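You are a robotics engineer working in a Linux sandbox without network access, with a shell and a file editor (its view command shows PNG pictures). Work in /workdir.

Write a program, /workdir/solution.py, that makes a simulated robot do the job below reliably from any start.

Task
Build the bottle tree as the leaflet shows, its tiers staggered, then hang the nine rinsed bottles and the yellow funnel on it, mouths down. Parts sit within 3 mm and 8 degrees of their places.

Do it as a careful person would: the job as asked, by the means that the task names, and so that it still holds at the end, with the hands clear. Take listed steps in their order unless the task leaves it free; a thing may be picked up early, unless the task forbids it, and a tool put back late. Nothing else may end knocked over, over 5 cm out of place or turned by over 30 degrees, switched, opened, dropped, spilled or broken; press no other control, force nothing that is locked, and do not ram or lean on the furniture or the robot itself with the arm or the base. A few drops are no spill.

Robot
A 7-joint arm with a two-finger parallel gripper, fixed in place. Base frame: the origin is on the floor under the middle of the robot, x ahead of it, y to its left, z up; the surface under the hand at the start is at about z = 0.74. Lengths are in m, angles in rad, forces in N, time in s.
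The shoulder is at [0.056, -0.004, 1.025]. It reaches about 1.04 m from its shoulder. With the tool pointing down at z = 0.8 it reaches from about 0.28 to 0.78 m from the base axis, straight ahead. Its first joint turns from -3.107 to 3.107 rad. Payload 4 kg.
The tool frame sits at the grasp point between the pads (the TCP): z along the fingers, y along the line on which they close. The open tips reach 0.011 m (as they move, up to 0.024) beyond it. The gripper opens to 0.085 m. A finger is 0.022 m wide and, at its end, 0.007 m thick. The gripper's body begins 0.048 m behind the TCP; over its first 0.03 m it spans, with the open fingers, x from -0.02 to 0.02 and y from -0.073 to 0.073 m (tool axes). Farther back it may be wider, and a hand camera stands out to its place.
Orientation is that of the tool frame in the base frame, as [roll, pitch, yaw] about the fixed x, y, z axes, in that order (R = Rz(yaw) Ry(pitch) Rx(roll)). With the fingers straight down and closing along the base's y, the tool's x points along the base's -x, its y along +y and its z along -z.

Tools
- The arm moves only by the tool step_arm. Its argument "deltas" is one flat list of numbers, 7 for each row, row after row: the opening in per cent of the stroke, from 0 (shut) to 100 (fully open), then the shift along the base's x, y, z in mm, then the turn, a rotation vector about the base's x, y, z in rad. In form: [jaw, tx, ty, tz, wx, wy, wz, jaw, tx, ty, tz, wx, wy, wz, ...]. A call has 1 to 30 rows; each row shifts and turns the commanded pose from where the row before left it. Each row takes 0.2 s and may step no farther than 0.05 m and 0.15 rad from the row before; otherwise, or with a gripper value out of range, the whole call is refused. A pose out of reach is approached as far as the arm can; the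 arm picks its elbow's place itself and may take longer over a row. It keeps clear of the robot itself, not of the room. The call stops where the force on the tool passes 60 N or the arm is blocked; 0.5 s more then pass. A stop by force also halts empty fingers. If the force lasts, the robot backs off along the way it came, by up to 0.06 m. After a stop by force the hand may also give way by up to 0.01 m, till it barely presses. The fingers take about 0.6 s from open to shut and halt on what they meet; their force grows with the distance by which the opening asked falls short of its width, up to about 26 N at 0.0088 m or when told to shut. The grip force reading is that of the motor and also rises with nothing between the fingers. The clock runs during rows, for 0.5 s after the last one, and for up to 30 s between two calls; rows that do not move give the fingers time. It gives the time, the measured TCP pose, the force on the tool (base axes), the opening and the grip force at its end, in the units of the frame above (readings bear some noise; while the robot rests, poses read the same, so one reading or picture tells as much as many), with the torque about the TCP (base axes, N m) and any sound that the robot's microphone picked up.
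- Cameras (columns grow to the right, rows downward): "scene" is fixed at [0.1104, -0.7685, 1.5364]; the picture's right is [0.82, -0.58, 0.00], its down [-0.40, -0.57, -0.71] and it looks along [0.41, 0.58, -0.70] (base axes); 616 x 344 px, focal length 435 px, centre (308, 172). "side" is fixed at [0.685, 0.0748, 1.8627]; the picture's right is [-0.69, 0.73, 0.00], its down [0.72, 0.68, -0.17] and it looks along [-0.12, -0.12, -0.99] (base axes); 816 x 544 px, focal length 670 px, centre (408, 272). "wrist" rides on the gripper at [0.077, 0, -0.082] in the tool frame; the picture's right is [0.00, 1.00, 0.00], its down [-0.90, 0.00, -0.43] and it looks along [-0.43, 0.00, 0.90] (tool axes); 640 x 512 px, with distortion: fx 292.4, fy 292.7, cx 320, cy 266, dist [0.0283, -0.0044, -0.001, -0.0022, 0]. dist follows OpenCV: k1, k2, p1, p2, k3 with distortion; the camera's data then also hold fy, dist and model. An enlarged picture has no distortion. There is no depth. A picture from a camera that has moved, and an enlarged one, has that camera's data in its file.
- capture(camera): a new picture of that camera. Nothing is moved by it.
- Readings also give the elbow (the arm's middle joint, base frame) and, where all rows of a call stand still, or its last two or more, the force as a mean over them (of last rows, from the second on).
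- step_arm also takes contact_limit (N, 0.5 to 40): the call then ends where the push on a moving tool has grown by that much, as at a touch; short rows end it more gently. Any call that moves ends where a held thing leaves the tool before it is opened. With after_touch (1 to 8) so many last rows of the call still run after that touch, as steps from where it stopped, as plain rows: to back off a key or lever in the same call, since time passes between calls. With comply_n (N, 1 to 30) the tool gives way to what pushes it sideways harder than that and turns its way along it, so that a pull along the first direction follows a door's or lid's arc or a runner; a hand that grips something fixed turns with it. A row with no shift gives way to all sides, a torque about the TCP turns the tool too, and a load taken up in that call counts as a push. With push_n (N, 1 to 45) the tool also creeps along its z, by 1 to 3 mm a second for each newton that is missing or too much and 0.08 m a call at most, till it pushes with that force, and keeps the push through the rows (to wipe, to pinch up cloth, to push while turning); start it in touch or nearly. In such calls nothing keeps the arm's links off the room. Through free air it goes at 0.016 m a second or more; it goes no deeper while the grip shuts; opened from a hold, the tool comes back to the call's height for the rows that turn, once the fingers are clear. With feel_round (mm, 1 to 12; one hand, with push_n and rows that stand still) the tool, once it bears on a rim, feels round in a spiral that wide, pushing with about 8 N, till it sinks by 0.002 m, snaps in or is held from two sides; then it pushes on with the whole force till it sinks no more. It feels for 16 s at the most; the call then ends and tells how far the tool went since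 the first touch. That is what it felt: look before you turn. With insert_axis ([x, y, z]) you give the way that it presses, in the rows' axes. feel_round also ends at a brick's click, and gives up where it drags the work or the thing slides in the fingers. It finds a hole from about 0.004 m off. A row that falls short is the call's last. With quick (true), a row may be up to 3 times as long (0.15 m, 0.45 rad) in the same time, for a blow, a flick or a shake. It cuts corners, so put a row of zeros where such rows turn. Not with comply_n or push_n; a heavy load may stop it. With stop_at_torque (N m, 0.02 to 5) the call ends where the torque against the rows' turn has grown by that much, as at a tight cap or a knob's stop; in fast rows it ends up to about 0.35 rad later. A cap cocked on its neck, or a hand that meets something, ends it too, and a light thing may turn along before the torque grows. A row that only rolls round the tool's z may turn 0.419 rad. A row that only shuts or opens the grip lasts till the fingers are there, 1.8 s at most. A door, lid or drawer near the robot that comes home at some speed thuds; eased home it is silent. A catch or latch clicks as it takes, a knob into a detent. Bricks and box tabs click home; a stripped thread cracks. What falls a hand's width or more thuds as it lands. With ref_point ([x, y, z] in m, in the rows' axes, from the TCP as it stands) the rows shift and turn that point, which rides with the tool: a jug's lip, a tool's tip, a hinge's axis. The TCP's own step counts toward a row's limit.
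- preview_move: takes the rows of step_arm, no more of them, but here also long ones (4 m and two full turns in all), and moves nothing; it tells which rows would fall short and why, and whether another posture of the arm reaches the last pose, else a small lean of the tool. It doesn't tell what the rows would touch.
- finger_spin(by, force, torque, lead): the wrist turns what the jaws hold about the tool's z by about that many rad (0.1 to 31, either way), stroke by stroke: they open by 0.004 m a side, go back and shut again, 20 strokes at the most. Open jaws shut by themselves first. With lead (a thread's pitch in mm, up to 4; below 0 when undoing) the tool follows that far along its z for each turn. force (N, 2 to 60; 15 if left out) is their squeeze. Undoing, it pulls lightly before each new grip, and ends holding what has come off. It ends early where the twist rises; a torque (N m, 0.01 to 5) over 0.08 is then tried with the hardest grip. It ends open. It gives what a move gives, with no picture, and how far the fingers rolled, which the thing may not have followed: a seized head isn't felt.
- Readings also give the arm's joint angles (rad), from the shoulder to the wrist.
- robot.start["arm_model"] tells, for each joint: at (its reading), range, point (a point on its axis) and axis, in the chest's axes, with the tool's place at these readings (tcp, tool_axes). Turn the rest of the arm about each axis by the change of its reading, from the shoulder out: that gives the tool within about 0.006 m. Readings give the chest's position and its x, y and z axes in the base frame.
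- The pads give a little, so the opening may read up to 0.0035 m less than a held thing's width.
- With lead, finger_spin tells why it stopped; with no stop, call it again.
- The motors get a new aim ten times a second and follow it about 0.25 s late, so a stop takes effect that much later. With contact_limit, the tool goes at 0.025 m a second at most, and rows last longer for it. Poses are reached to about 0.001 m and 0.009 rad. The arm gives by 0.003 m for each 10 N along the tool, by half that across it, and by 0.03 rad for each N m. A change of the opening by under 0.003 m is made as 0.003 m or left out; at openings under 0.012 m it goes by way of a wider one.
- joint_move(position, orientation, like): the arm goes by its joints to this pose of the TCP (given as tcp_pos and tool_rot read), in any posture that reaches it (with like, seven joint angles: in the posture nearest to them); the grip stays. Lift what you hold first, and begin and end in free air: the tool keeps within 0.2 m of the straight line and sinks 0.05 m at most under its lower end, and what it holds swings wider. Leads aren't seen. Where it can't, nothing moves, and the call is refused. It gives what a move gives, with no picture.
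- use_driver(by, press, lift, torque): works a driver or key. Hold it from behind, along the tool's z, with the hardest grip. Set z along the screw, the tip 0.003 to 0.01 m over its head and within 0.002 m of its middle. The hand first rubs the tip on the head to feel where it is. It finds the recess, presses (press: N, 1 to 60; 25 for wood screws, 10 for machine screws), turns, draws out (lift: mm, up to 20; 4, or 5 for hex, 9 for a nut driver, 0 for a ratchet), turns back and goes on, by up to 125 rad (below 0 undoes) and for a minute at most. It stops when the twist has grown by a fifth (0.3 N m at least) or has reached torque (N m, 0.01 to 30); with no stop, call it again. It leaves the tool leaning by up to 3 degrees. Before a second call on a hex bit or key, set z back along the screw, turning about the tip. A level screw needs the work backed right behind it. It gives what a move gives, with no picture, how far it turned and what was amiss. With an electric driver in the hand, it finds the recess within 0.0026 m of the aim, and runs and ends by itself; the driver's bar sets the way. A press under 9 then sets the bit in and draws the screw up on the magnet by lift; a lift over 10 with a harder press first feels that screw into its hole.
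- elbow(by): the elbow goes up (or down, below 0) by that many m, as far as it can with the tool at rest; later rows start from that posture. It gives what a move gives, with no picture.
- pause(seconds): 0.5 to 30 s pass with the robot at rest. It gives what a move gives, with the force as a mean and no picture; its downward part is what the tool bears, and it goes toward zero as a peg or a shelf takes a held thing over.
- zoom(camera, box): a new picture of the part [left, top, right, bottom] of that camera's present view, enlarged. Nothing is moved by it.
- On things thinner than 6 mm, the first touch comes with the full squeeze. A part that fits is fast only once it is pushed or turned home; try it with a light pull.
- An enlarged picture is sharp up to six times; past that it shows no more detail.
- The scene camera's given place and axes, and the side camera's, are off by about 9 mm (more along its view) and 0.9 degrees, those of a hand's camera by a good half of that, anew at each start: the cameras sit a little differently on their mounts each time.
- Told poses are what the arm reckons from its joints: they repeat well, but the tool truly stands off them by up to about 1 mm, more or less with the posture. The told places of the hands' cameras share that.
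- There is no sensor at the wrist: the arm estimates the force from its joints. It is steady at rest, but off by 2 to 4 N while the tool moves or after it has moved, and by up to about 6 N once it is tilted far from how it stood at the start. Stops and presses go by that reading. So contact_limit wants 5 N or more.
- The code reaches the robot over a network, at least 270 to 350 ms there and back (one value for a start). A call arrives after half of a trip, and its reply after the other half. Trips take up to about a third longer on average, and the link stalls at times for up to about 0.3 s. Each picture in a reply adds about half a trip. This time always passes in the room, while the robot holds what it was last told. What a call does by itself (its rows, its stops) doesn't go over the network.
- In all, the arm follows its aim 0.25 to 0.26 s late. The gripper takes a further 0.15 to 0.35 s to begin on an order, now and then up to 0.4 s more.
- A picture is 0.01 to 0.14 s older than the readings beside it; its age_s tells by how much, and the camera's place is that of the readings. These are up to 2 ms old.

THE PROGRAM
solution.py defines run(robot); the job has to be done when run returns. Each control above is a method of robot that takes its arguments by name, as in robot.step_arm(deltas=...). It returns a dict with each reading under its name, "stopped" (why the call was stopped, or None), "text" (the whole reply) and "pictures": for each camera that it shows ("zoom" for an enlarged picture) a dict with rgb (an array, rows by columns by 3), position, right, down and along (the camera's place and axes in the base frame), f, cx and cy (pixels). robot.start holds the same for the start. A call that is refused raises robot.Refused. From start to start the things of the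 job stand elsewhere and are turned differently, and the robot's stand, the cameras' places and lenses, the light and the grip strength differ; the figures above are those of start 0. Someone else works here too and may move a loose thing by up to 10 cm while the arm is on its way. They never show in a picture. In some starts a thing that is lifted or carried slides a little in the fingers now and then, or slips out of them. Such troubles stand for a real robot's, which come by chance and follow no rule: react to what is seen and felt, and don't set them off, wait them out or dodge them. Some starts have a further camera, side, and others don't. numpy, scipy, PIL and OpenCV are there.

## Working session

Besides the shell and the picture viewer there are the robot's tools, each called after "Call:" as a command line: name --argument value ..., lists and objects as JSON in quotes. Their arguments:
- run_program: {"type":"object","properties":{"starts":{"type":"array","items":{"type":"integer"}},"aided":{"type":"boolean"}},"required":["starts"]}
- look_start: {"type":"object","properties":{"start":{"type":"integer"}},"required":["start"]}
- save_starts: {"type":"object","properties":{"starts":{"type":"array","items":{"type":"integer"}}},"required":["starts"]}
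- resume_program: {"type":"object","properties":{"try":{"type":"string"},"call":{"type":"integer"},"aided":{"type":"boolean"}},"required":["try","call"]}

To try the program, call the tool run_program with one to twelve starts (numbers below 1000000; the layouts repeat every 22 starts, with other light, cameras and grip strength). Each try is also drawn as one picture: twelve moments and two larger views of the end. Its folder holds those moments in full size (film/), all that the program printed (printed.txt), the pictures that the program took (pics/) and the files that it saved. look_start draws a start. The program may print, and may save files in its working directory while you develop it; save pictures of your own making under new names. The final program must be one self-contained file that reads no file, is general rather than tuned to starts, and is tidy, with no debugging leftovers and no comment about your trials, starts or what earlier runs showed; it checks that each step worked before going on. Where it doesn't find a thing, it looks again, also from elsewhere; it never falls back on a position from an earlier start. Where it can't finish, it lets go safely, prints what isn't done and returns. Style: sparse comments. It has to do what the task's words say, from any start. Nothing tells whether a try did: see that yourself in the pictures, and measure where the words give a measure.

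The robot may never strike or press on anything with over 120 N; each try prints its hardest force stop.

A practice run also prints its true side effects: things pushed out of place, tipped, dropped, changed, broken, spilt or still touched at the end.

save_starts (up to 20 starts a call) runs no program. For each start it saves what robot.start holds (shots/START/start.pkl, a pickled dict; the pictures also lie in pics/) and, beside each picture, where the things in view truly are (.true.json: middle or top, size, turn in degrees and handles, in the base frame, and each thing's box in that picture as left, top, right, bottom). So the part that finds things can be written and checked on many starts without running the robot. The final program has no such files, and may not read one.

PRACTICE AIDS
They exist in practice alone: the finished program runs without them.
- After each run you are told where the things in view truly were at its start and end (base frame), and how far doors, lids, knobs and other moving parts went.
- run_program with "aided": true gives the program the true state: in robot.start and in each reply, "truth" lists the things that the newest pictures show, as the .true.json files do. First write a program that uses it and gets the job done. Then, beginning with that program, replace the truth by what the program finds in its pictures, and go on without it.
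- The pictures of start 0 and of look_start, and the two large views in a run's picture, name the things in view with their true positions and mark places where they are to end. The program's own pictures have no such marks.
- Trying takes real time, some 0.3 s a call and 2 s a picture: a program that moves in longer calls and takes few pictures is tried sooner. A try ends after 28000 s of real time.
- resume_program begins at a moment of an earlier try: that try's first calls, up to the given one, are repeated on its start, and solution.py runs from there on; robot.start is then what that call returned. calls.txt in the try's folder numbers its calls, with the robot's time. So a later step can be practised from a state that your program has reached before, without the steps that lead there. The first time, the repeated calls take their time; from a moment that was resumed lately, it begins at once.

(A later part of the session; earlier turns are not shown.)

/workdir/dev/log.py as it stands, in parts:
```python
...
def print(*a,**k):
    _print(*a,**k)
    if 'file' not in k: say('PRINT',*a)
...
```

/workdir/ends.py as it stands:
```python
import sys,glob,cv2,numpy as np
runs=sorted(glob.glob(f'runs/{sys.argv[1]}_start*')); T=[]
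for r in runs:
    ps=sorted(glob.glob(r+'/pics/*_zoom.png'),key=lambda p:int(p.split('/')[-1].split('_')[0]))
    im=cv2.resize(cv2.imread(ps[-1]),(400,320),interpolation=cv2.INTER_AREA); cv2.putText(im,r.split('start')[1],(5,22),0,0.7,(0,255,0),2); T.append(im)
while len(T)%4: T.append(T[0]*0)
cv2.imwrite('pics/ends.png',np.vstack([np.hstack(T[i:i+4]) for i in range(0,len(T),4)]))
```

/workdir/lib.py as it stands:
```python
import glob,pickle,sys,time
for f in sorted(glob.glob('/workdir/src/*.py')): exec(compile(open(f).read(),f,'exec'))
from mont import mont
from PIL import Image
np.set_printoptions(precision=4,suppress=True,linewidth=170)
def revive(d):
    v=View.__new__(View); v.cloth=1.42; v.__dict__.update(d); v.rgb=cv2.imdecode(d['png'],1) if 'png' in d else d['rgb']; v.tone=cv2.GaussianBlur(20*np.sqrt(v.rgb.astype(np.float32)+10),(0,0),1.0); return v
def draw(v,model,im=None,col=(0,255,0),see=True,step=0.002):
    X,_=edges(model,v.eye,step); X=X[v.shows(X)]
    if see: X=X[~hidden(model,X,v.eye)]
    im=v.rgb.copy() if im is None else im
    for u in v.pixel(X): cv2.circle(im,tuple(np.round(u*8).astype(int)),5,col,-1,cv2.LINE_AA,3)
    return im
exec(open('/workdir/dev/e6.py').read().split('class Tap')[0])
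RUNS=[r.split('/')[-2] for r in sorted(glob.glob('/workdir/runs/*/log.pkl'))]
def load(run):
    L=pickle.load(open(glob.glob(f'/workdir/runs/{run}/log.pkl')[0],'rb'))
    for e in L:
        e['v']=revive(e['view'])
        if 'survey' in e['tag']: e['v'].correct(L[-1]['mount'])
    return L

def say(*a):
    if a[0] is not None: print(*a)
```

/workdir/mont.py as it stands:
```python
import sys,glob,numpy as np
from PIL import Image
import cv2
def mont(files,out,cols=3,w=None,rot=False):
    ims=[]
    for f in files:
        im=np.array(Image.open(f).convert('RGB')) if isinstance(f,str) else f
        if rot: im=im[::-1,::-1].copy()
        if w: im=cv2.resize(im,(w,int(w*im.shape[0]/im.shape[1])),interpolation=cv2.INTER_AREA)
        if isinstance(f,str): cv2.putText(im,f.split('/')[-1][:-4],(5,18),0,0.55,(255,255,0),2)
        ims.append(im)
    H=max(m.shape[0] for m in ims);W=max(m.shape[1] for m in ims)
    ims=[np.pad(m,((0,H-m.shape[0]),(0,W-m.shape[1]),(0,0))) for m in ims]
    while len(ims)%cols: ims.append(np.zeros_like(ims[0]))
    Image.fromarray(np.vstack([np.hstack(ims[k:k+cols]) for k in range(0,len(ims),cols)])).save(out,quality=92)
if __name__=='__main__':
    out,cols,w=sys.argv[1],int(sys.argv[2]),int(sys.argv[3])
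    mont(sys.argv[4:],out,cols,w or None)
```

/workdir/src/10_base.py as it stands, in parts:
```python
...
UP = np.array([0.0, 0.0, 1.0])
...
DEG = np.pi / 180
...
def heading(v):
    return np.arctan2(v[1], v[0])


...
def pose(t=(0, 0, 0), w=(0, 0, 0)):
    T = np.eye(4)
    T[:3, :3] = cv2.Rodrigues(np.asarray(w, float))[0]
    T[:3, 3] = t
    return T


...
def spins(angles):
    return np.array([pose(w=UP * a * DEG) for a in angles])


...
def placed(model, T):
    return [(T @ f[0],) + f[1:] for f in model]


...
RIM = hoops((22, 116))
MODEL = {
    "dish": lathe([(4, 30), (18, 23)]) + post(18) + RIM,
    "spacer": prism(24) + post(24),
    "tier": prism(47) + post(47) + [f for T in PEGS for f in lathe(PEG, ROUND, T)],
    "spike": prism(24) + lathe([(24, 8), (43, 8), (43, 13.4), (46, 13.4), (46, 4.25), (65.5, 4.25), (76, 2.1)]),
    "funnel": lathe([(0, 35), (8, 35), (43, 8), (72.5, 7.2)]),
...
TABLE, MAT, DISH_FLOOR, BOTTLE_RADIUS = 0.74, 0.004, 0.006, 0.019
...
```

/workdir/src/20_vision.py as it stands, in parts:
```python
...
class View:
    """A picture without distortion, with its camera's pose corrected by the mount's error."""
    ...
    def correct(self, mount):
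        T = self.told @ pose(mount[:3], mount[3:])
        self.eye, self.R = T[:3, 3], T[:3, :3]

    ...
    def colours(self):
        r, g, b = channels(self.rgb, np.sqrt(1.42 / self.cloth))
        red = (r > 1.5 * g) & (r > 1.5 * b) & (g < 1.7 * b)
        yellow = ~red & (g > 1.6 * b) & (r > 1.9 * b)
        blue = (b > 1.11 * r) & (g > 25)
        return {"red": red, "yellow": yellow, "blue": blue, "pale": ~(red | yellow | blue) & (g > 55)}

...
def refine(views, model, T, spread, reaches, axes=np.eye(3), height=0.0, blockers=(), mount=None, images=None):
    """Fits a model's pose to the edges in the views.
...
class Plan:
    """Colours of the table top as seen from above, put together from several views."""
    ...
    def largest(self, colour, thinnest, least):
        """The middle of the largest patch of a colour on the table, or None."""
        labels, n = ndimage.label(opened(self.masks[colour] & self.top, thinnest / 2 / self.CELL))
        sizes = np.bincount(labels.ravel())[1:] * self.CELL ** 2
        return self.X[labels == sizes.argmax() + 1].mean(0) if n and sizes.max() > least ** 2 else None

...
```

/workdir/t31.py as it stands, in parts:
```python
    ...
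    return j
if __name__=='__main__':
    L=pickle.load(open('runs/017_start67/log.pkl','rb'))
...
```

View /workdir/pics/ends.png

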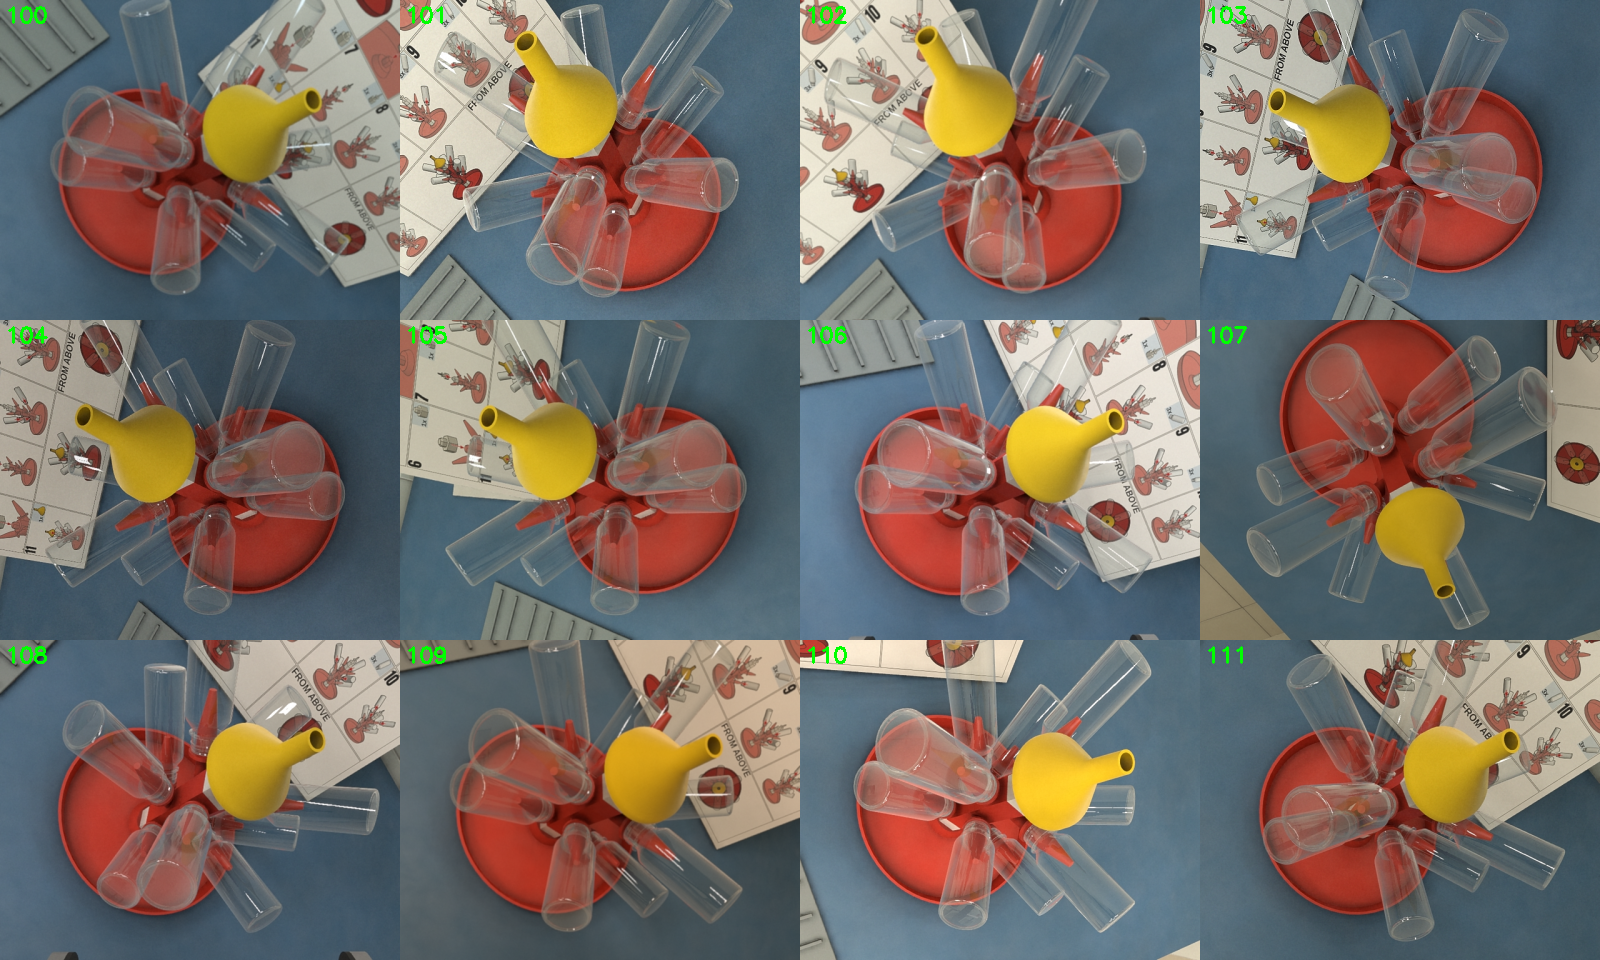

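Call:
run_program --starts '[112,113,114,115,116,117,118,119,120,121]' --aided false

```text
start 112: the program ran to its end; ended at 707 s after 339 calls; force stops 0; side effects: none; picture: runs/019_start112/film.png
truly, at the start (base frame, m): drip dish middle [0.596, -0.074, 0.757], turned 86.0 degrees; white spacer middle [0.394, -0.139, 0.76], turned 42.0 degrees; peg tier middle [0.481, -0.278, 0.776], turned -97.0 degrees; rinsed bottle middle [0.375, 0.174, 0.763], turned 177.0 degrees; rinsed bottle middle [0.381, 0.314, 0.763], turned 177.0 degrees; rinsed bottle middle [0.444, 0.171, 0.763], turned 177.0 degrees; peg tier middle [0.47, -0.495, 0.776], turned -88.0 degrees; rinsed bottle middle [0.45, 0.311, 0.763], turned 177.0 degrees; rinsed bottle middle [0.513, 0.168, 0.763], turned 177.0 degrees; rinsed bottle middle [0.519, 0.308, 0.763], turned 177.0 degrees; peg tier middle [0.703, -0.334, 0.776], turned 100.0 degrees; rinsed bottle middle [0.582, 0.165, 0.763], turned 177.0 degrees; rinsed bottle middle [0.587, 0.305, 0.763], turned 177.0 degrees; rinsed bottle middle [0.651, 0.162, 0.763], turned 177.0 degrees; white spacer middle [0.4, -0.047, 0.76], turned 175.0 degrees; top spike middle [0.363, -0.216, 0.778], turned 36.0 degrees
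truly, at the end (base frame, m): drip dish middle [0.596, -0.074, 0.757], turned 86.0 degrees; white spacer middle [0.595, -0.074, 0.778], turned 26.0 degrees; peg tier middle [0.609, -0.084, 0.865], turned -35.0 degrees; rinsed bottle middle [0.59, -0.152, 0.851], turned 43.0 degrees; rinsed bottle middle [0.659, -0.118, 0.898], turned 36.0 degrees; rinsed bottle middle [0.53, -0.03, 0.851], turned -105.0 degrees; peg tier middle [0.594, -0.091, 0.818], turned -94.0 degrees; rinsed bottle middle [0.531, -0.029, 0.945], turned 145.0 degrees; rinsed bottle middle [0.665, -0.039, 0.851], turned -64.0 degrees; rinsed bottle middle [0.665, -0.04, 0.945], turned 69.0 degrees; peg tier middle [0.581, -0.064, 0.912], turned 145.0 degrees; rinsed bottle middle [0.601, 0.003, 0.9], turned 67.0 degrees; rinsed bottle middle [0.587, -0.151, 0.946], turned 32.0 degrees; rinsed bottle middle [0.524, -0.107, 0.898], turned -84.0 degrees; white spacer middle [0.595, -0.074, 0.943], turned 145.0 degrees; top spike middle [0.595, -0.074, 0.985], turned 24.0 degrees
The tree is built; the nine bottles and the funnel hang on it.

start 113: the program ran to its end; ended at 749 s after 342 calls; force stops 0; side effects: none; picture: runs/019_start113/film.png
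truly, at the start (base frame, m): drip dish middle [0.63, -0.163, 0.757], turned 99.0 degrees; white spacer middle [0.422, -0.036, 0.76], turned -78.0 degrees; peg tier middle [0.478, -0.412, 0.776], turned -90.0 degrees; rinsed bottle middle [0.438, 0.105, 0.763], turned 176.0 degrees; rinsed bottle middle [0.446, 0.245, 0.763], turned 176.0 degrees; rinsed bottle middle [0.506, 0.101, 0.763], turned 176.0 degrees; peg tier middle [0.444, -0.594, 0.776], turned -69.0 degrees; rinsed bottle middle [0.515, 0.241, 0.763], turned 176.0 degrees; rinsed bottle middle [0.575, 0.097, 0.763], turned 176.0 degrees; rinsed bottle middle [0.584, 0.237, 0.763], turned 176.0 degrees; peg tier middle [0.702, -0.398, 0.776], turned -98.0 degrees; rinsed bottle middle [0.644, 0.093, 0.763], turned 176.0 degrees; rinsed bottle middle [0.653, 0.233, 0.763], turned 176.0 degrees; rinsed bottle middle [0.713, 0.089, 0.763], turned 176.0 degrees; white spacer middle [0.413, -0.104, 0.76], turned -39.0 degrees; top spike middle [0.455, -0.296, 0.778], turned 173.0 degrees
truly, at the end (base frame, m): drip dish middle [0.63, -0.163, 0.757], turned 99.0 degrees; white spacer middle [0.629, -0.163, 0.943], turned -142.0 degrees; peg tier middle [0.632, -0.18, 0.818], turned -82.0 degrees; rinsed bottle middle [0.691, -0.115, 0.851], turned -52.0 degrees; rinsed bottle middle [0.641, -0.241, 0.945], turned -11.0 degrees; rinsed bottle middle [0.692, -0.115, 0.945], turned 38.0 degrees; peg tier middle [0.645, -0.17, 0.865], turned -23.0 degrees; rinsed bottle middle [0.702, -0.193, 0.898], turned 21.0 degrees; rinsed bottle middle [0.641, -0.241, 0.851], turned 27.0 degrees; rinsed bottle middle [0.557, -0.133, 0.851], turned -112.0 degrees; peg tier middle [0.632, -0.18, 0.912], turned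 -82.0 degrees; rinsed bottle middle [0.619, -0.085, 0.898], turned 54.0 degrees; rinsed bottle middle [0.558, -0.133, 0.945], turned -66.0 degrees; rinsed bottle middle [0.567, -0.211, 0.898], turned -72.0 degrees; white spacer middle [0.63, -0.163, 0.778], turned -21.0 degrees; top spike middle [0.629, -0.162, 0.985], turned 158.0 degrees
Trying again: stopped in row 3: the held thing left the tool; the commanded pose is now the measured one
The tree is built; the nine bottles and the funnel hang on it.

start 114: the program ran to its end; ended at 805 s after 369 calls; force stops 0; side effects: none; picture: runs/019_start114/film.png
truly, at the start (base frame, m): drip dish middle [0.649, -0.16, 0.757], turned 100.0 degrees; white spacer middle [0.47, -0.048, 0.76], turned -57.0 degrees; peg tier middle [0.569, -0.38, 0.776], turned -94.0 degrees; rinsed bottle middle [0.451, 0.135, 0.763], turned 168.0 degrees; rinsed bottle middle [0.479, 0.272, 0.763], turned 168.0 degrees; rinsed bottle middle [0.518, 0.121, 0.763], turned 168.0 degrees; peg tier middle [0.451, -0.55, 0.776], turned 170.0 degrees; rinsed bottle middle [0.547, 0.258, 0.763], turned 168.0 degrees; rinsed bottle middle [0.586, 0.107, 0.763], turned 168.0 degrees; rinsed bottle middle [0.614, 0.244, 0.763], turned 168.0 degrees; peg tier middle [0.743, -0.432, 0.776], turned -89.0 degrees; rinsed bottle middle [0.653, 0.093, 0.763], turned 168.0 degrees; rinsed bottle middle [0.682, 0.23, 0.763], turned 168.0 degrees; rinsed bottle middle [0.721, 0.079, 0.763], turned 168.0 degrees; white spacer middle [0.44, -0.122, 0.76], turned -53.0 degrees; top spike middle [0.422, -0.253, 0.778], turned 102.0 degrees
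truly, at the end (base frame, m): drip dish middle [0.649, -0.16, 0.757], turned 100.0 degrees; white spacer middle [0.649, -0.161, 0.778], turned -80.0 degrees; peg tier middle [0.652, -0.178, 0.818], turned -80.0 degrees; rinsed bottle middle [0.71, -0.111, 0.851], turned -50.0 degrees; rinsed bottle middle [0.722, -0.189, 0.898], turned 23.0 degrees; rinsed bottle middle [0.576, -0.134, 0.851], turned -64.0 degrees; peg tier middle [0.636, -0.172, 0.865], turned -140.0 degrees; rinsed bottle middle [0.709, -0.111, 0.946], turned 41.0 degrees; rinsed bottle middle [0.662, -0.238, 0.851], turned 29.0 degrees; rinsed bottle middle [0.665, -0.238, 0.945], turned -8.0 degrees; peg tier middle [0.653, -0.178, 0.912], turned -79.0 degrees; rinsed bottle middle [0.636, -0.086, 0.9], turned 79.0 degrees; rinsed bottle middle [0.575, -0.137, 0.946], turned 53.0 degrees; rinsed bottle middle [0.59, -0.211, 0.899], turned -52.0 degrees; white spacer middle [0.649, -0.162, 0.943], turned -79.0 degrees; top spike middle [0.649, -0.162, 0.985], turned 161.0 degrees
Trying again: the tree did not stay where it was
Trying again: the tree did not stay where it was
Trying again: the tree did not stay where it was
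The tree is built; the nine bottles and the funnel hang on it.

start 115: the program ran to its end; ended at 630 s after 296 calls; force stops 0; side effects: none; picture: runs/019_start115/film.png
truly, at the start (base frame, m): drip dish middle [0.667, -0.107, 0.757], turned 71.0 degrees; white spacer middle [0.473, -0.048, 0.76], turned -157.0 degrees; peg tier middle [0.526, -0.353, 0.776], turned -128.0 degrees; rinsed bottle middle [0.518, 0.152, 0.763], turned -170.0 degrees; rinsed bottle middle [0.491, 0.29, 0.763], turned -170.0 degrees; rinsed bottle middle [0.586, 0.165, 0.763], turned -170.0 degrees; peg tier middle [0.583, -0.59, 0.776], turned -60.0 degrees; rinsed bottle middle [0.559, 0.303, 0.763], turned -170.0 degrees; rinsed bottle middle [0.654, 0.178, 0.763], turned -170.0 degrees; rinsed bottle middle [0.627, 0.316, 0.763], turned -170.0 degrees; peg tier middle [0.705, -0.343, 0.776], turned -74.0 degrees; rinsed bottle middle [0.721, 0.191, 0.763], turned -170.0 degrees; rinsed bottle middle [0.695, 0.329, 0.763], turned -170.0 degrees; rinsed bottle middle [0.789, 0.205, 0.763], turned -170.0 degrees; white spacer middle [0.453, 0.02, 0.76], turned 172.0 degrees; top spike middle [0.478, -0.199, 0.778], turned -85.0 degrees
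truly, at the end (base frame, m): drip dish middle [0.667, -0.107, 0.757], turned 71.0 degrees; white spacer middle [0.667, -0.108, 0.778], turned -169.0 degrees; peg tier middle [0.679, -0.121, 0.818], turned -48.0 degrees; rinsed bottle middle [0.719, -0.167, 0.851], turned 41.0 degrees; rinsed bottle middle [0.744, -0.093, 0.898], turned -59.0 degrees; rinsed bottle middle [0.693, -0.034, 0.851], turned -39.0 degrees; peg tier middle [0.656, -0.095, 0.865], turned 132.0 degrees; rinsed bottle middle [0.642, -0.182, 0.898], turned 1.0 degrees; rinsed bottle middle [0.591, -0.125, 0.851], turned 103.0 degrees; rinsed bottle middle [0.718, -0.166, 0.946], turned 17.0 degrees; peg tier middle [0.678, -0.121, 0.912], turned -49.0 degrees; rinsed bottle middle [0.615, -0.049, 0.898], turned 132.0 degrees; rinsed bottle middle [0.592, -0.122, 0.947], turned -87.0 degrees; rinsed bottle middle [0.693, -0.034, 0.945], turned 70.0 degrees; white spacer middle [0.667, -0.108, 0.943], turned 131.0 degrees; top spike middle [0.667, -0.108, 0.985], turned -109.0 degrees
The tree is built; the nine bottles and the funnel hang on it.

start 116: the program ran to its end; ended at 631 s after 312 calls; force stops 0; side effects: none; picture: runs/019_start116/film.png
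truly, at the start (base frame, m): drip dish middle [0.54, 0.386, 0.757], turned -137.0 degrees; white spacer middle [0.332, 0.263, 0.76], turned -168.0 degrees; peg tier middle [0.552, 0.095, 0.776], turned -45.0 degrees; rinsed bottle middle [0.222, 0.424, 0.763], turned -131.0 degrees; rinsed bottle middle [0.115, 0.514, 0.763], turned -131.0 degrees; rinsed bottle middle [0.267, 0.476, 0.763], turned -131.0 degrees; peg tier middle [0.806, 0.049, 0.776], turned -172.0 degrees; rinsed bottle middle [0.159, 0.567, 0.763], turned -131.0 degrees; rinsed bottle middle [0.311, 0.529, 0.763], turned -131.0 degrees; rinsed bottle middle [0.204, 0.619, 0.763], turned -131.0 degrees; peg tier middle [0.747, 0.235, 0.776], turned 46.0 degrees; rinsed bottle middle [0.355, 0.582, 0.763], turned -131.0 degrees; rinsed bottle middle [0.248, 0.672, 0.763], turned -131.0 degrees; rinsed bottle middle [0.4, 0.635, 0.763], turned -131.0 degrees; white spacer middle [0.409, 0.291, 0.76], turned -131.0 degrees; top spike middle [0.673, 0.161, 0.778], turned 13.0 degrees
truly, at the end (base frame, m): drip dish middle [0.54, 0.386, 0.757], turned -137.0 degrees; white spacer middle [0.539, 0.387, 0.943], turned 164.0 degrees; peg tier middle [0.556, 0.382, 0.818], turned -17.0 degrees; rinsed bottle middle [0.522, 0.463, 0.851], turned 13.0 degrees; rinsed bottle middle [0.597, 0.44, 0.898], turned 86.0 degrees; rinsed bottle middle [0.482, 0.333, 0.851], turned -27.0 degrees; peg tier middle [0.527, 0.375, 0.912], turned -136.0 degrees; rinsed bottle middle [0.557, 0.311, 0.898], turned -6.0 degrees; rinsed bottle middle [0.614, 0.364, 0.851], turned 92.0 degrees; rinsed bottle middle [0.615, 0.366, 0.945], turned 55.0 degrees; peg tier middle [0.552, 0.399, 0.865], turned 43.0 degrees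; rinsed bottle middle [0.464, 0.41, 0.898], turned 163.0 degrees; rinsed bottle middle [0.483, 0.334, 0.946], turned -3.0 degrees; rinsed bottle middle [0.521, 0.463, 0.945], turned 104.0 degrees; white spacer middle [0.539, 0.387, 0.778], turned -137.0 degrees; top spike middle [0.539, 0.387, 0.985], turned 44.0 degrees
The tree is built; the nine bottles and the funnel hang on it.

start 117: the program ran to its end; ended at 651 s after 309 calls; force stops 0; side effects: none; picture: runs/019_start117/film.png
truly, at the start (base frame, m): drip dish middle [0.631, -0.161, 0.757], turned -99.0 degrees; white spacer middle [0.452, -0.065, 0.76], turned -29.0 degrees; peg tier middle [0.483, -0.434, 0.776], turned -123.0 degrees; rinsed bottle middle [0.486, 0.131, 0.763], turned 176.0 degrees; rinsed bottle middle [0.494, 0.27, 0.763], turned 176.0 degrees; rinsed bottle middle [0.554, 0.126, 0.763], turned 176.0 degrees; peg tier middle [0.505, -0.636, 0.776], turned -106.0 degrees; rinsed bottle middle [0.563, 0.266, 0.763], turned 176.0 degrees; rinsed bottle middle [0.623, 0.122, 0.763], turned 176.0 degrees; rinsed bottle middle [0.632, 0.262, 0.763], turned 176.0 degrees; peg tier middle [0.66, -0.418, 0.776], turned -104.0 degrees; rinsed bottle middle [0.692, 0.118, 0.763], turned 176.0 degrees; rinsed bottle middle [0.701, 0.257, 0.763], turned 176.0 degrees; rinsed bottle middle [0.761, 0.113, 0.763], turned 176.0 degrees; white spacer middle [0.427, -0.137, 0.76], turned 178.0 degrees; top spike middle [0.444, -0.217, 0.778], turned 136.0 degrees
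truly, at the end (base frame, m): drip dish middle [0.631, -0.161, 0.757], turned -99.0 degrees; white spacer middle [0.631, -0.161, 0.778], turned -39.0 degrees; peg tier middle [0.628, -0.179, 0.818], turned -99.0 degrees; rinsed bottle middle [0.703, -0.133, 0.851], turned -48.0 degrees; rinsed bottle middle [0.691, -0.211, 0.898], turned 31.0 degrees; rinsed bottle middle [0.569, -0.113, 0.851], turned -82.0 degrees; peg tier middle [0.628, -0.179, 0.912], turned -98.0 degrees; rinsed bottle middle [0.643, -0.085, 0.899], turned 38.0 degrees; rinsed bottle middle [0.619, -0.239, 0.851], turned 10.0 degrees; rinsed bottle middle [0.703, -0.133, 0.945], turned 22.0 degrees; peg tier middle [0.644, -0.173, 0.865], turned -39.0 degrees; rinsed bottle middle [0.557, -0.191, 0.898], turned -88.0 degrees; rinsed bottle middle [0.569, -0.114, 0.946], turned 100.0 degrees; rinsed bottle middle [0.619, -0.24, 0.945], turned 38.0 degrees; white spacer middle [0.63, -0.162, 0.943], turned -158.0 degrees; top spike middle [0.63, -0.163, 0.985], turned -158.0 degrees
The tree is built; the nine bottles and the funnel hang on it.

start 118: the program ran to its end; ended at 676 s after 323 calls; force stops 0; side effects: none; picture: runs/019_start118/film.png
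truly, at the start (base frame, m): drip dish middle [0.664, -0.068, 0.757], turned 69.0 degrees; white spacer middle [0.436, 0.067, 0.76], turned 118.0 degrees; peg tier middle [0.469, -0.309, 0.776], turned -95.0 degrees; rinsed bottle middle [0.439, 0.227, 0.763], turned 172.0 degrees; rinsed bottle middle [0.457, 0.366, 0.763], turned 172.0 degrees; rinsed bottle middle [0.507, 0.218, 0.763], turned 172.0 degrees; peg tier middle [0.579, -0.45, 0.776], turned -92.0 degrees; rinsed bottle middle [0.525, 0.357, 0.763], turned 172.0 degrees; rinsed bottle middle [0.575, 0.209, 0.763], turned 172.0 degrees; rinsed bottle middle [0.594, 0.348, 0.763], turned 172.0 degrees; peg tier middle [0.707, -0.301, 0.776], turned 1.0 degrees; rinsed bottle middle [0.644, 0.2, 0.763], turned 172.0 degrees; rinsed bottle middle [0.662, 0.339, 0.763], turned 172.0 degrees; rinsed bottle middle [0.712, 0.191, 0.763], turned 172.0 degrees; white spacer middle [0.463, -0.039, 0.76], turned 59.0 degrees; top spike middle [0.411, -0.184, 0.778], turned -41.0 degrees
truly, at the end (base frame, m): drip dish middle [0.664, -0.068, 0.757], turned 69.0 degrees; white spacer middle [0.663, -0.067, 0.943], turned 9.0 degrees; peg tier middle [0.674, -0.081, 0.818], turned -52.0 degrees; rinsed bottle middle [0.712, -0.129, 0.851], turned 38.0 degrees; rinsed bottle middle [0.741, -0.055, 0.898], turned 52.0 degrees; rinsed bottle middle [0.692, 0.005, 0.851], turned -41.0 degrees; peg tier middle [0.674, -0.081, 0.912], turned -51.0 degrees; rinsed bottle middle [0.693, 0.004, 0.947], turned 41.0 degrees; rinsed bottle middle [0.586, -0.079, 0.851], turned -82.0 degrees; rinsed bottle middle [0.712, -0.128, 0.946], turned -4.0 degrees; peg tier middle [0.68, -0.065, 0.865], turned 9.0 degrees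; rinsed bottle middle [0.635, -0.141, 0.898], turned 25.0 degrees; rinsed bottle middle [0.587, -0.078, 0.947], turned -90.0 degrees; rinsed bottle middle [0.614, -0.006, 0.898], turned 58.0 degrees; white spacer middle [0.663, -0.068, 0.778], turned 8.0 degrees; top spike middle [0.663, -0.067, 0.985], turned -51.0 degrees
The tree is built; the nine bottles and the funnel hang on it.

start 119: the program ran to its end; ended at 717 s after 326 calls; force stops 0; side effects: none; picture: runs/019_start119/film.png
truly, at the start (base frame, m): drip dish middle [0.639, -0.15, 0.757], turned -107.0 degrees; white spacer middle [0.419, -0.024, 0.76], turned 27.0 degrees; peg tier middle [0.508, -0.394, 0.776], turned -65.0 degrees; rinsed bottle middle [0.474, 0.109, 0.763], turned -171.0 degrees; rinsed bottle middle [0.452, 0.247, 0.763], turned -171.0 degrees; rinsed bottle middle [0.543, 0.12, 0.763], turned -171.0 degrees; peg tier middle [0.539, -0.618, 0.776], turned -74.0 degrees; rinsed bottle middle [0.52, 0.258, 0.763], turned -171.0 degrees; rinsed bottle middle [0.611, 0.131, 0.763], turned -171.0 degrees; rinsed bottle middle [0.588, 0.269, 0.763], turned -171.0 degrees; peg tier middle [0.71, -0.425, 0.776], turned 0.0 degrees; rinsed bottle middle [0.679, 0.142, 0.763], turned -171.0 degrees; rinsed bottle middle [0.656, 0.28, 0.763], turned -171.0 degrees; rinsed bottle middle [0.747, 0.153, 0.763], turned -171.0 degrees; white spacer middle [0.451, -0.113, 0.76], turned 44.0 degrees; top spike middle [0.403, -0.202, 0.778], turned -179.0 degrees
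truly, at the end (base frame, m): drip dish middle [0.689, -0.136, 0.757], turned -104.0 degrees; white spacer middle [0.689, -0.137, 0.943], turned 14.0 degrees; peg tier middle [0.702, -0.149, 0.818], turned -43.0 degrees; rinsed bottle middle [0.746, -0.191, 0.851], turned 47.0 degrees; rinsed bottle middle [0.67, -0.213, 0.899], turned -13.0 degrees; rinsed bottle middle [0.707, -0.061, 0.851], turned -32.0 degrees; peg tier middle [0.701, -0.15, 0.912], turned -46.0 degrees; rinsed bottle middle [0.633, -0.083, 0.898], turned 92.0 degrees; rinsed bottle middle [0.614, -0.16, 0.851], turned 88.0 degrees; rinsed bottle middle [0.765, -0.117, 0.898], turned -28.0 degrees; peg tier middle [0.706, -0.132, 0.865], turned 15.0 degrees; rinsed bottle middle [0.743, -0.194, 0.945], turned 24.0 degrees; rinsed bottle middle [0.712, -0.064, 0.947], turned 49.0 degrees; rinsed bottle middle [0.613, -0.154, 0.946], turned -78.0 degrees; white spacer middle [0.689, -0.137, 0.778], turned 76.0 degrees; top spike middle [0.689, -0.137, 0.985], turned -46.0 degrees
Trying again: the tree did not stay where it was
The tree is built; the nine bottles and the funnel hang on it.

start 120: the program ran to its end; ended at 663 s after 306 calls; force stops 0; side effects: none; picture: runs/019_start120/film.png
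truly, at the start (base frame, m): drip dish middle [0.597, -0.086, 0.757], turned -88.0 degrees; white spacer middle [0.424, -0.041, 0.76], turned -152.0 degrees; peg tier middle [0.397, -0.276, 0.776], turned -91.0 degrees; rinsed bottle middle [0.407, 0.231, 0.763], turned 178.0 degrees; rinsed bottle middle [0.412, 0.371, 0.763], turned 178.0 degrees; rinsed bottle middle [0.476, 0.229, 0.763], turned 178.0 degrees; peg tier middle [0.481, -0.472, 0.776], turned 98.0 degrees; rinsed bottle middle [0.481, 0.369, 0.763], turned 178.0 degrees; rinsed bottle middle [0.545, 0.226, 0.763], turned 178.0 degrees; rinsed bottle middle [0.55, 0.366, 0.763], turned 178.0 degrees; peg tier middle [0.595, -0.284, 0.776], turned -95.0 degrees; rinsed bottle middle [0.614, 0.224, 0.763], turned 178.0 degrees; rinsed bottle middle [0.619, 0.364, 0.763], turned 178.0 degrees; rinsed bottle middle [0.683, 0.222, 0.763], turned 178.0 degrees; white spacer middle [0.358, -0.157, 0.76], turned 67.0 degrees; top spike middle [0.433, 0.065, 0.778], turned -17.0 degrees
truly, at the end (base frame, m): drip dish middle [0.597, -0.086, 0.757], turned -88.0 degrees; white spacer middle [0.597, -0.086, 0.778], turned -148.0 degrees; peg tier middle [0.582, -0.095, 0.865], turned -149.0 degrees; rinsed bottle middle [0.663, -0.044, 0.851], turned -57.0 degrees; rinsed bottle middle [0.666, -0.124, 0.898], turned 41.0 degrees; rinsed bottle middle [0.528, -0.05, 0.851], turned -71.0 degrees; peg tier middle [0.582, -0.078, 0.912], turned 151.0 degrees; rinsed bottle middle [0.595, -0.008, 0.898], turned 48.0 degrees; rinsed bottle middle [0.6, -0.165, 0.851], turned 21.0 degrees; rinsed bottle middle [0.598, -0.165, 0.945], turned 48.0 degrees; peg tier middle [0.598, -0.104, 0.818], turned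 -88.0 degrees; rinsed bottle middle [0.53, -0.127, 0.898], turned -78.0 degrees; rinsed bottle middle [0.529, -0.049, 0.946], turned 85.0 degrees; rinsed bottle middle [0.664, -0.045, 0.945], turned 75.0 degrees; white spacer middle [0.597, -0.086, 0.943], turned 31.0 degrees; top spike middle [0.597, -0.087, 0.985], turned -89.0 degrees
The tree is built; the nine bottles and the funnel hang on it.

start 121: the program ran to its end; ended at 686 s after 327 calls; force stops 0; side effects: none; picture: runs/019_start121/film.png
truly, at the start (base frame, m): drip dish middle [0.588, -0.026, 0.757], turned -176.0 degrees; white spacer middle [0.416, -0.053, 0.76], turned -82.0 degrees; peg tier middle [0.475, -0.332, 0.776], turned 17.0 degrees; rinsed bottle middle [0.434, 0.245, 0.763], turned 171.0 degrees; rinsed bottle middle [0.456, 0.384, 0.763], turned 171.0 degrees; rinsed bottle middle [0.502, 0.235, 0.763], turned 171.0 degrees; peg tier middle [0.514, -0.505, 0.776], turned -64.0 degrees; rinsed bottle middle [0.524, 0.373, 0.763], turned 171.0 degrees; rinsed bottle middle [0.57, 0.224, 0.763], turned 171.0 degrees; rinsed bottle middle [0.592, 0.363, 0.763], turned 171.0 degrees; peg tier middle [0.65, -0.238, 0.776], turned 92.0 degrees; rinsed bottle middle [0.639, 0.214, 0.763], turned 171.0 degrees; rinsed bottle middle [0.66, 0.352, 0.763], turned 171.0 degrees; rinsed bottle middle [0.707, 0.203, 0.763], turned 171.0 degrees; white spacer middle [0.473, -0.193, 0.76], turned 68.0 degrees; top spike middle [0.406, -0.14, 0.778], turned 105.0 degrees
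truly, at the end (base frame, m): drip dish middle [0.588, -0.026, 0.757], turned -176.0 degrees; white spacer middle [0.587, -0.026, 0.943], turned -57.0 degrees; peg tier middle [0.595, -0.011, 0.818], turned 64.0 degrees; rinsed bottle middle [0.63, -0.092, 0.851], turned 53.0 degrees; rinsed bottle middle [0.663, -0.021, 0.9], turned 58.0 degrees; rinsed bottle middle [0.622, 0.044, 0.851], turned -27.0 degrees; peg tier middle [0.596, -0.041, 0.912], turned -57.0 degrees; rinsed bottle middle [0.51, -0.029, 0.947], turned -59.0 degrees; rinsed bottle middle [0.509, -0.031, 0.851], turned -67.0 degrees; rinsed bottle middle [0.629, -0.092, 0.945], turned -14.0 degrees; peg tier middle [0.577, -0.012, 0.865], turned 124.0 degrees; rinsed bottle middle [0.553, -0.096, 0.899], turned -51.0 degrees; rinsed bottle middle [0.622, 0.043, 0.945], turned 63.0 degrees; rinsed bottle middle [0.543, 0.038, 0.898], turned 80.0 degrees; white spacer middle [0.587, -0.026, 0.778], turned -176.0 degrees; top spike middle [0.587, -0.026, 0.985], turned 123.0 degrees
The tree is built; the nine bottles and the funnel hang on it.
```

```bash
cd /workdir && python3 ends.py 019 && python3 - <<'EOF'
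import glob,cv2,numpy as np
r='runs/019_start114'
ps=sorted(glob.glob(r+'/pics/*_zoom.png'),key=lambda p:int(p.split('/')[-1].split('_')[0]))[:20]
T=[]
for p in ps:
    im=cv2.resize(cv2.imread(p),(320,256),interpolation=cv2.INTER_AREA); cv2.putText(im,p.split('/')[-1][:3],(5,22),0,0.7,(0,255,0),2); T.append(im)
cv2.imwrite('pics/a.png',np.vstack([np.hstack(T[i:i+5]) for i in range(0,len(T),5)]))
EOF
```

```text
(no output)
```

View /workdir/pics/a.png

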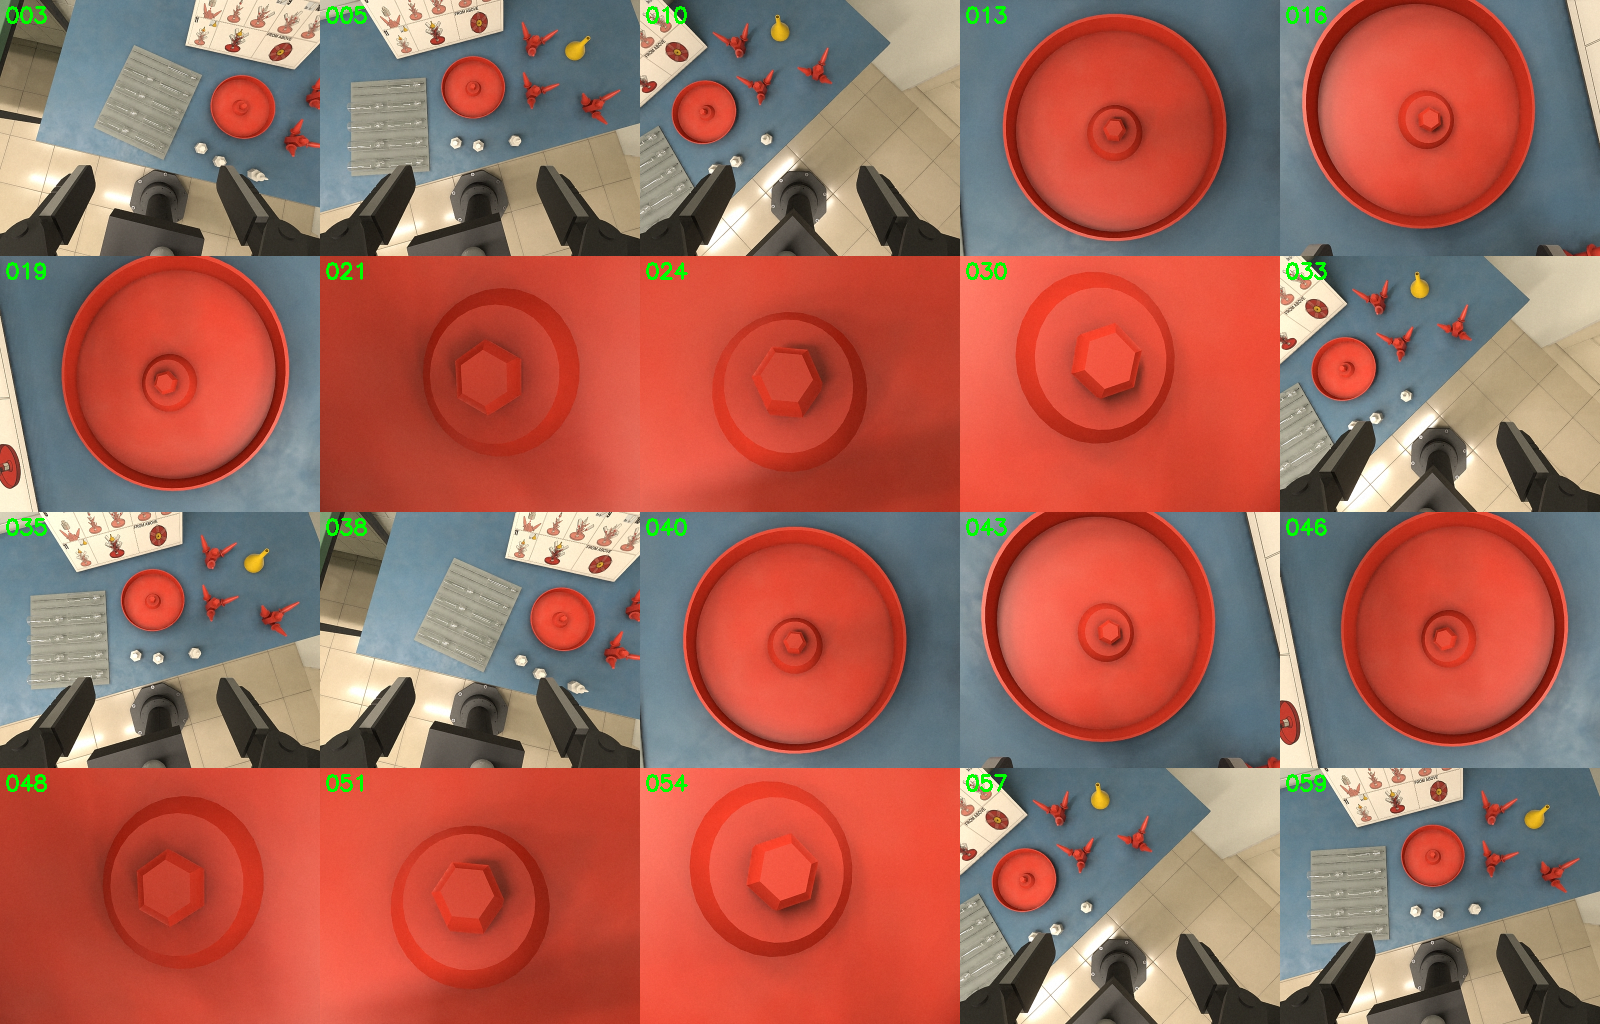

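```bash
cd /workdir && cat runs/019_start114/pics/021_zoom.json | head -c 900; echo; cat > t32.py <<'EOF'
exec(open('lib.py').read())
import json
def pics(r):
    ps=sorted(glob.glob(f'runs/{r}/pics/*_zoom.png'),key=lambda p:int(p.split('/')[-1].split('_')[0]))
    return ps
def view(p,cloth=None):
    d=json.load(open(p[:-4]+'.json')); d['rgb']=np.array(Image.open(p).convert('RGB')); return View(d,cloth=cloth)
def replay(ps):
    V=[view(p) for p in ps]; cloth=max(v.cloth for v in V[:3])
    for v in V: v.cloth=cloth
    wide,far,near=V[:3],V[3:6],V[6:9]; mount=np.zeros(6)
    dish=Plan(wide,TABLE+0.02).largest("red",0.07,0.12)-0.02*UP
    reds=[cv2.GaussianBlur(100*v.colours["red"].astype(np.float32),(0,0),1.5) for v in far]
    T,_=refine(far,RIM,pose(dish),[0.02,0.02,0,0,0,0],[20,15,10,5,2],mount=mount,images=reds)
    for v in near: v.correct(mount)
    model=MODEL['dish']; T0=T
    fits=[refine(near,model,T0@S,[0.003,0.003,0,0,0,0.15],[3,2,1,1]) for S in spins(range(-24,36,12))]
    T,_=max(fits,key=lambda f:f[1])
    T,_=refine(V,model,T,[0.005,0.005,0,0,0,0.1],[3,2,1.5,1,1],mount=mount)
    shares=[refine([v],model,T,[0.001,0.001,0,0,0,0],[2,1])[1] for v in V]
    return V,T,mount,shares,[(round(heading(f[0][:3,0])/DEG,1),round(f[1],2)) for f in fits]
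if __name__=='__main__':
  for r,n in (('019_start114',4),('019_start119',2)):
    ps=pics(r)
    for k in range(n):
        V,T,m,s,f=replay(ps[9*k:9*k+9]); print(r,k,np.round(s,2),T[:3,3],round(heading(T[:3,0])/DEG,1),np.round(m*1000,1),f)
EOF
python3 t32.py
```

```text
{"position": [0.623, -0.1559, 0.9162], "right": [-0.9069, 0.3721, -0.1976], "down": [0.2979, 0.8981, 0.3234], "along": [0.2977, 0.2344, -0.9255], "f": 786.6, "cx": 323.1, "cy": 517.1, "age_s": 0.03}
019_start114 0 [0.84 0.8  0.88 0.96 0.5  0.47 0.16 0.35 0.25] [ 0.6513 -0.1616  0.74  ] -17.6 [ 1.9 -2.1 12.6 -6.1 -0.3 -2.7] [(np.float64(-20.9), np.float64(0.19)), (np.float64(-13.3), np.float64(0.16)), (np.float64(-1.0), np.float64(0.15)), (np.float64(17.3), np.float64(0.15)), (np.float64(24.2), np.float64(0.14))]
019_start114 1 [0.85 0.95 0.69 0.45 0.39 0.42 0.11 0.18 0.16] [ 0.6525 -0.1628  0.74  ] 16.3 [ 1.5 -1.5  7.2 -6.1  1.5 -5.4] [(np.float64(-23.6), np.float64(0.12)), (np.float64(-4.3), np.float64(0.15)), (np.float64(-1.9), np.float64(0.15)), (np.float64(16.0), np.float64(0.16)), (np.float64(23.7), np.float64(0.16))]
019_start114 2 [0.94 0.88 0.72 0.5  0.38 0.46 0.14 0.22 0.15] [ 0.6526 -0.1623  0.74  ] -15.2 [ 0.4 -1.4  7.  -5.2  4.5 -2.3] [(np.float64(-25.4), np.float64(0.13)), (np.float64(-11.3), np.float64(0.15)), (np.float64(5.0), np.float64(0.13)), (np.float64(13.5), np.float64(0.12)), (np.float64(20.7), np.float64(0.12))]
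019_start114 3 [0.51 0.9  0.82 0.43 0.44 0.44 0.13 0.26 0.18] [ 0.6522 -0.1637  0.74  ] -20.2 [ 3.2  0.9  6.  -4.6 -2.8 -6.2] [(np.float64(-19.4), np.float64(0.17)), (np.float64(-16.6), np.float64(0.17)), (np.float64(-4.9), np.float64(0.15)), (np.float64(8.8), np.float64(0.15)), (np.float64(30.9), np.float64(0.17))]
019_start119 0 [0.85 0.83 0.8  0.97 0.97 0.96 0.01 0.01 0.01] [ 0.6393 -0.1495  0.74  ] 13.2 [ 0.6  0.9  5.2 -3.5 -1.  -4.9] [(np.float64(-24.1), np.float64(0.01)), (np.float64(-12.0), np.float64(0.0)), (np.float64(0.0), np.float64(0.01)), (np.float64(12.2), np.float64(0.01)), (np.float64(23.9), np.float64(0.01))]
019_start119 1 [0.78 0.86 0.85 0.97 0.96 0.97 0.74 0.77 0.75] [ 0.6896 -0.1362  0.74  ] 15.7 [ 0.4  0.9  5.7 -3.2 -0.5 -5.8] [(np.float64(-29.2), np.float64(0.16)), (np.float64(-3.7), np.float64(0.15)), (np.float64(4.2), np.float64(0.18)), (np.float64(11.8), np.float64(0.17)), (np.float64(18.2), np.float64(0.16))]
```

```bash
cd /workdir && cat > t33.py <<'EOF'
exec(open('t32.py').read().split("def replay")[0])
out=[]
for r,k in (('019_start114',1),('019_start119',1),('019_start115',0)):
    ps=pics(r)[9*k:9*k+9]
    V=[view(p) for p in ps]; cloth=max(v.cloth for v in V[:3])
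    for v in V: v.cloth=cloth
    wide,far,near=V[:3],V[3:6],V[6:9]; mount=np.zeros(6)
    dish=Plan(wide,TABLE+0.02).largest("red",0.07,0.12)-0.02*UP
    reds=[cv2.GaussianBlur(100*v.colours["red"].astype(np.float32),(0,0),1.5) for v in far]
    T,s=refine(far,RIM,pose(dish),[0.02,0.02,0,0,0,0],[20,15,10,5,2],mount=mount,images=reds)
    print(r,dish,T[:3,3],s,mount*1000)
    for v in V: v.correct(mount)
    out+= [cv2.resize(draw(v,placed(MODEL['dish'],T),step=0.001 if i>2 else 0.003),(400,320),interpolation=cv2.INTER_AREA) for i,v in enumerate(V[3:]) if i in (0,3,4,5)]
Image.fromarray(np.vstack([np.hstack(out[i:i+4]) for i in range(0,12,4)])).save('pics/a.png')
EOF
python3 t33.py
```

```text
019_start114 [ 0.6581 -0.1654  0.74  ] [ 0.655  -0.1641  0.74  ] 0.3782608695652174 [ 0.8649 -0.4183  2.9787 -6.1236  1.1329  0.1295]
019_start119 [ 0.6926 -0.1443  0.74  ] [ 0.691  -0.1382  0.74  ] 0.591304347826087 [-2.0265  4.2828  2.2634  3.3012  5.4832 -2.1295]
019_start115 [ 0.6724 -0.1083  0.74  ] [ 0.6682 -0.1075  0.74  ] 1.0 [ 1.7067  2.9749  8.8007 -1.2979  3.046   1.1357]
```

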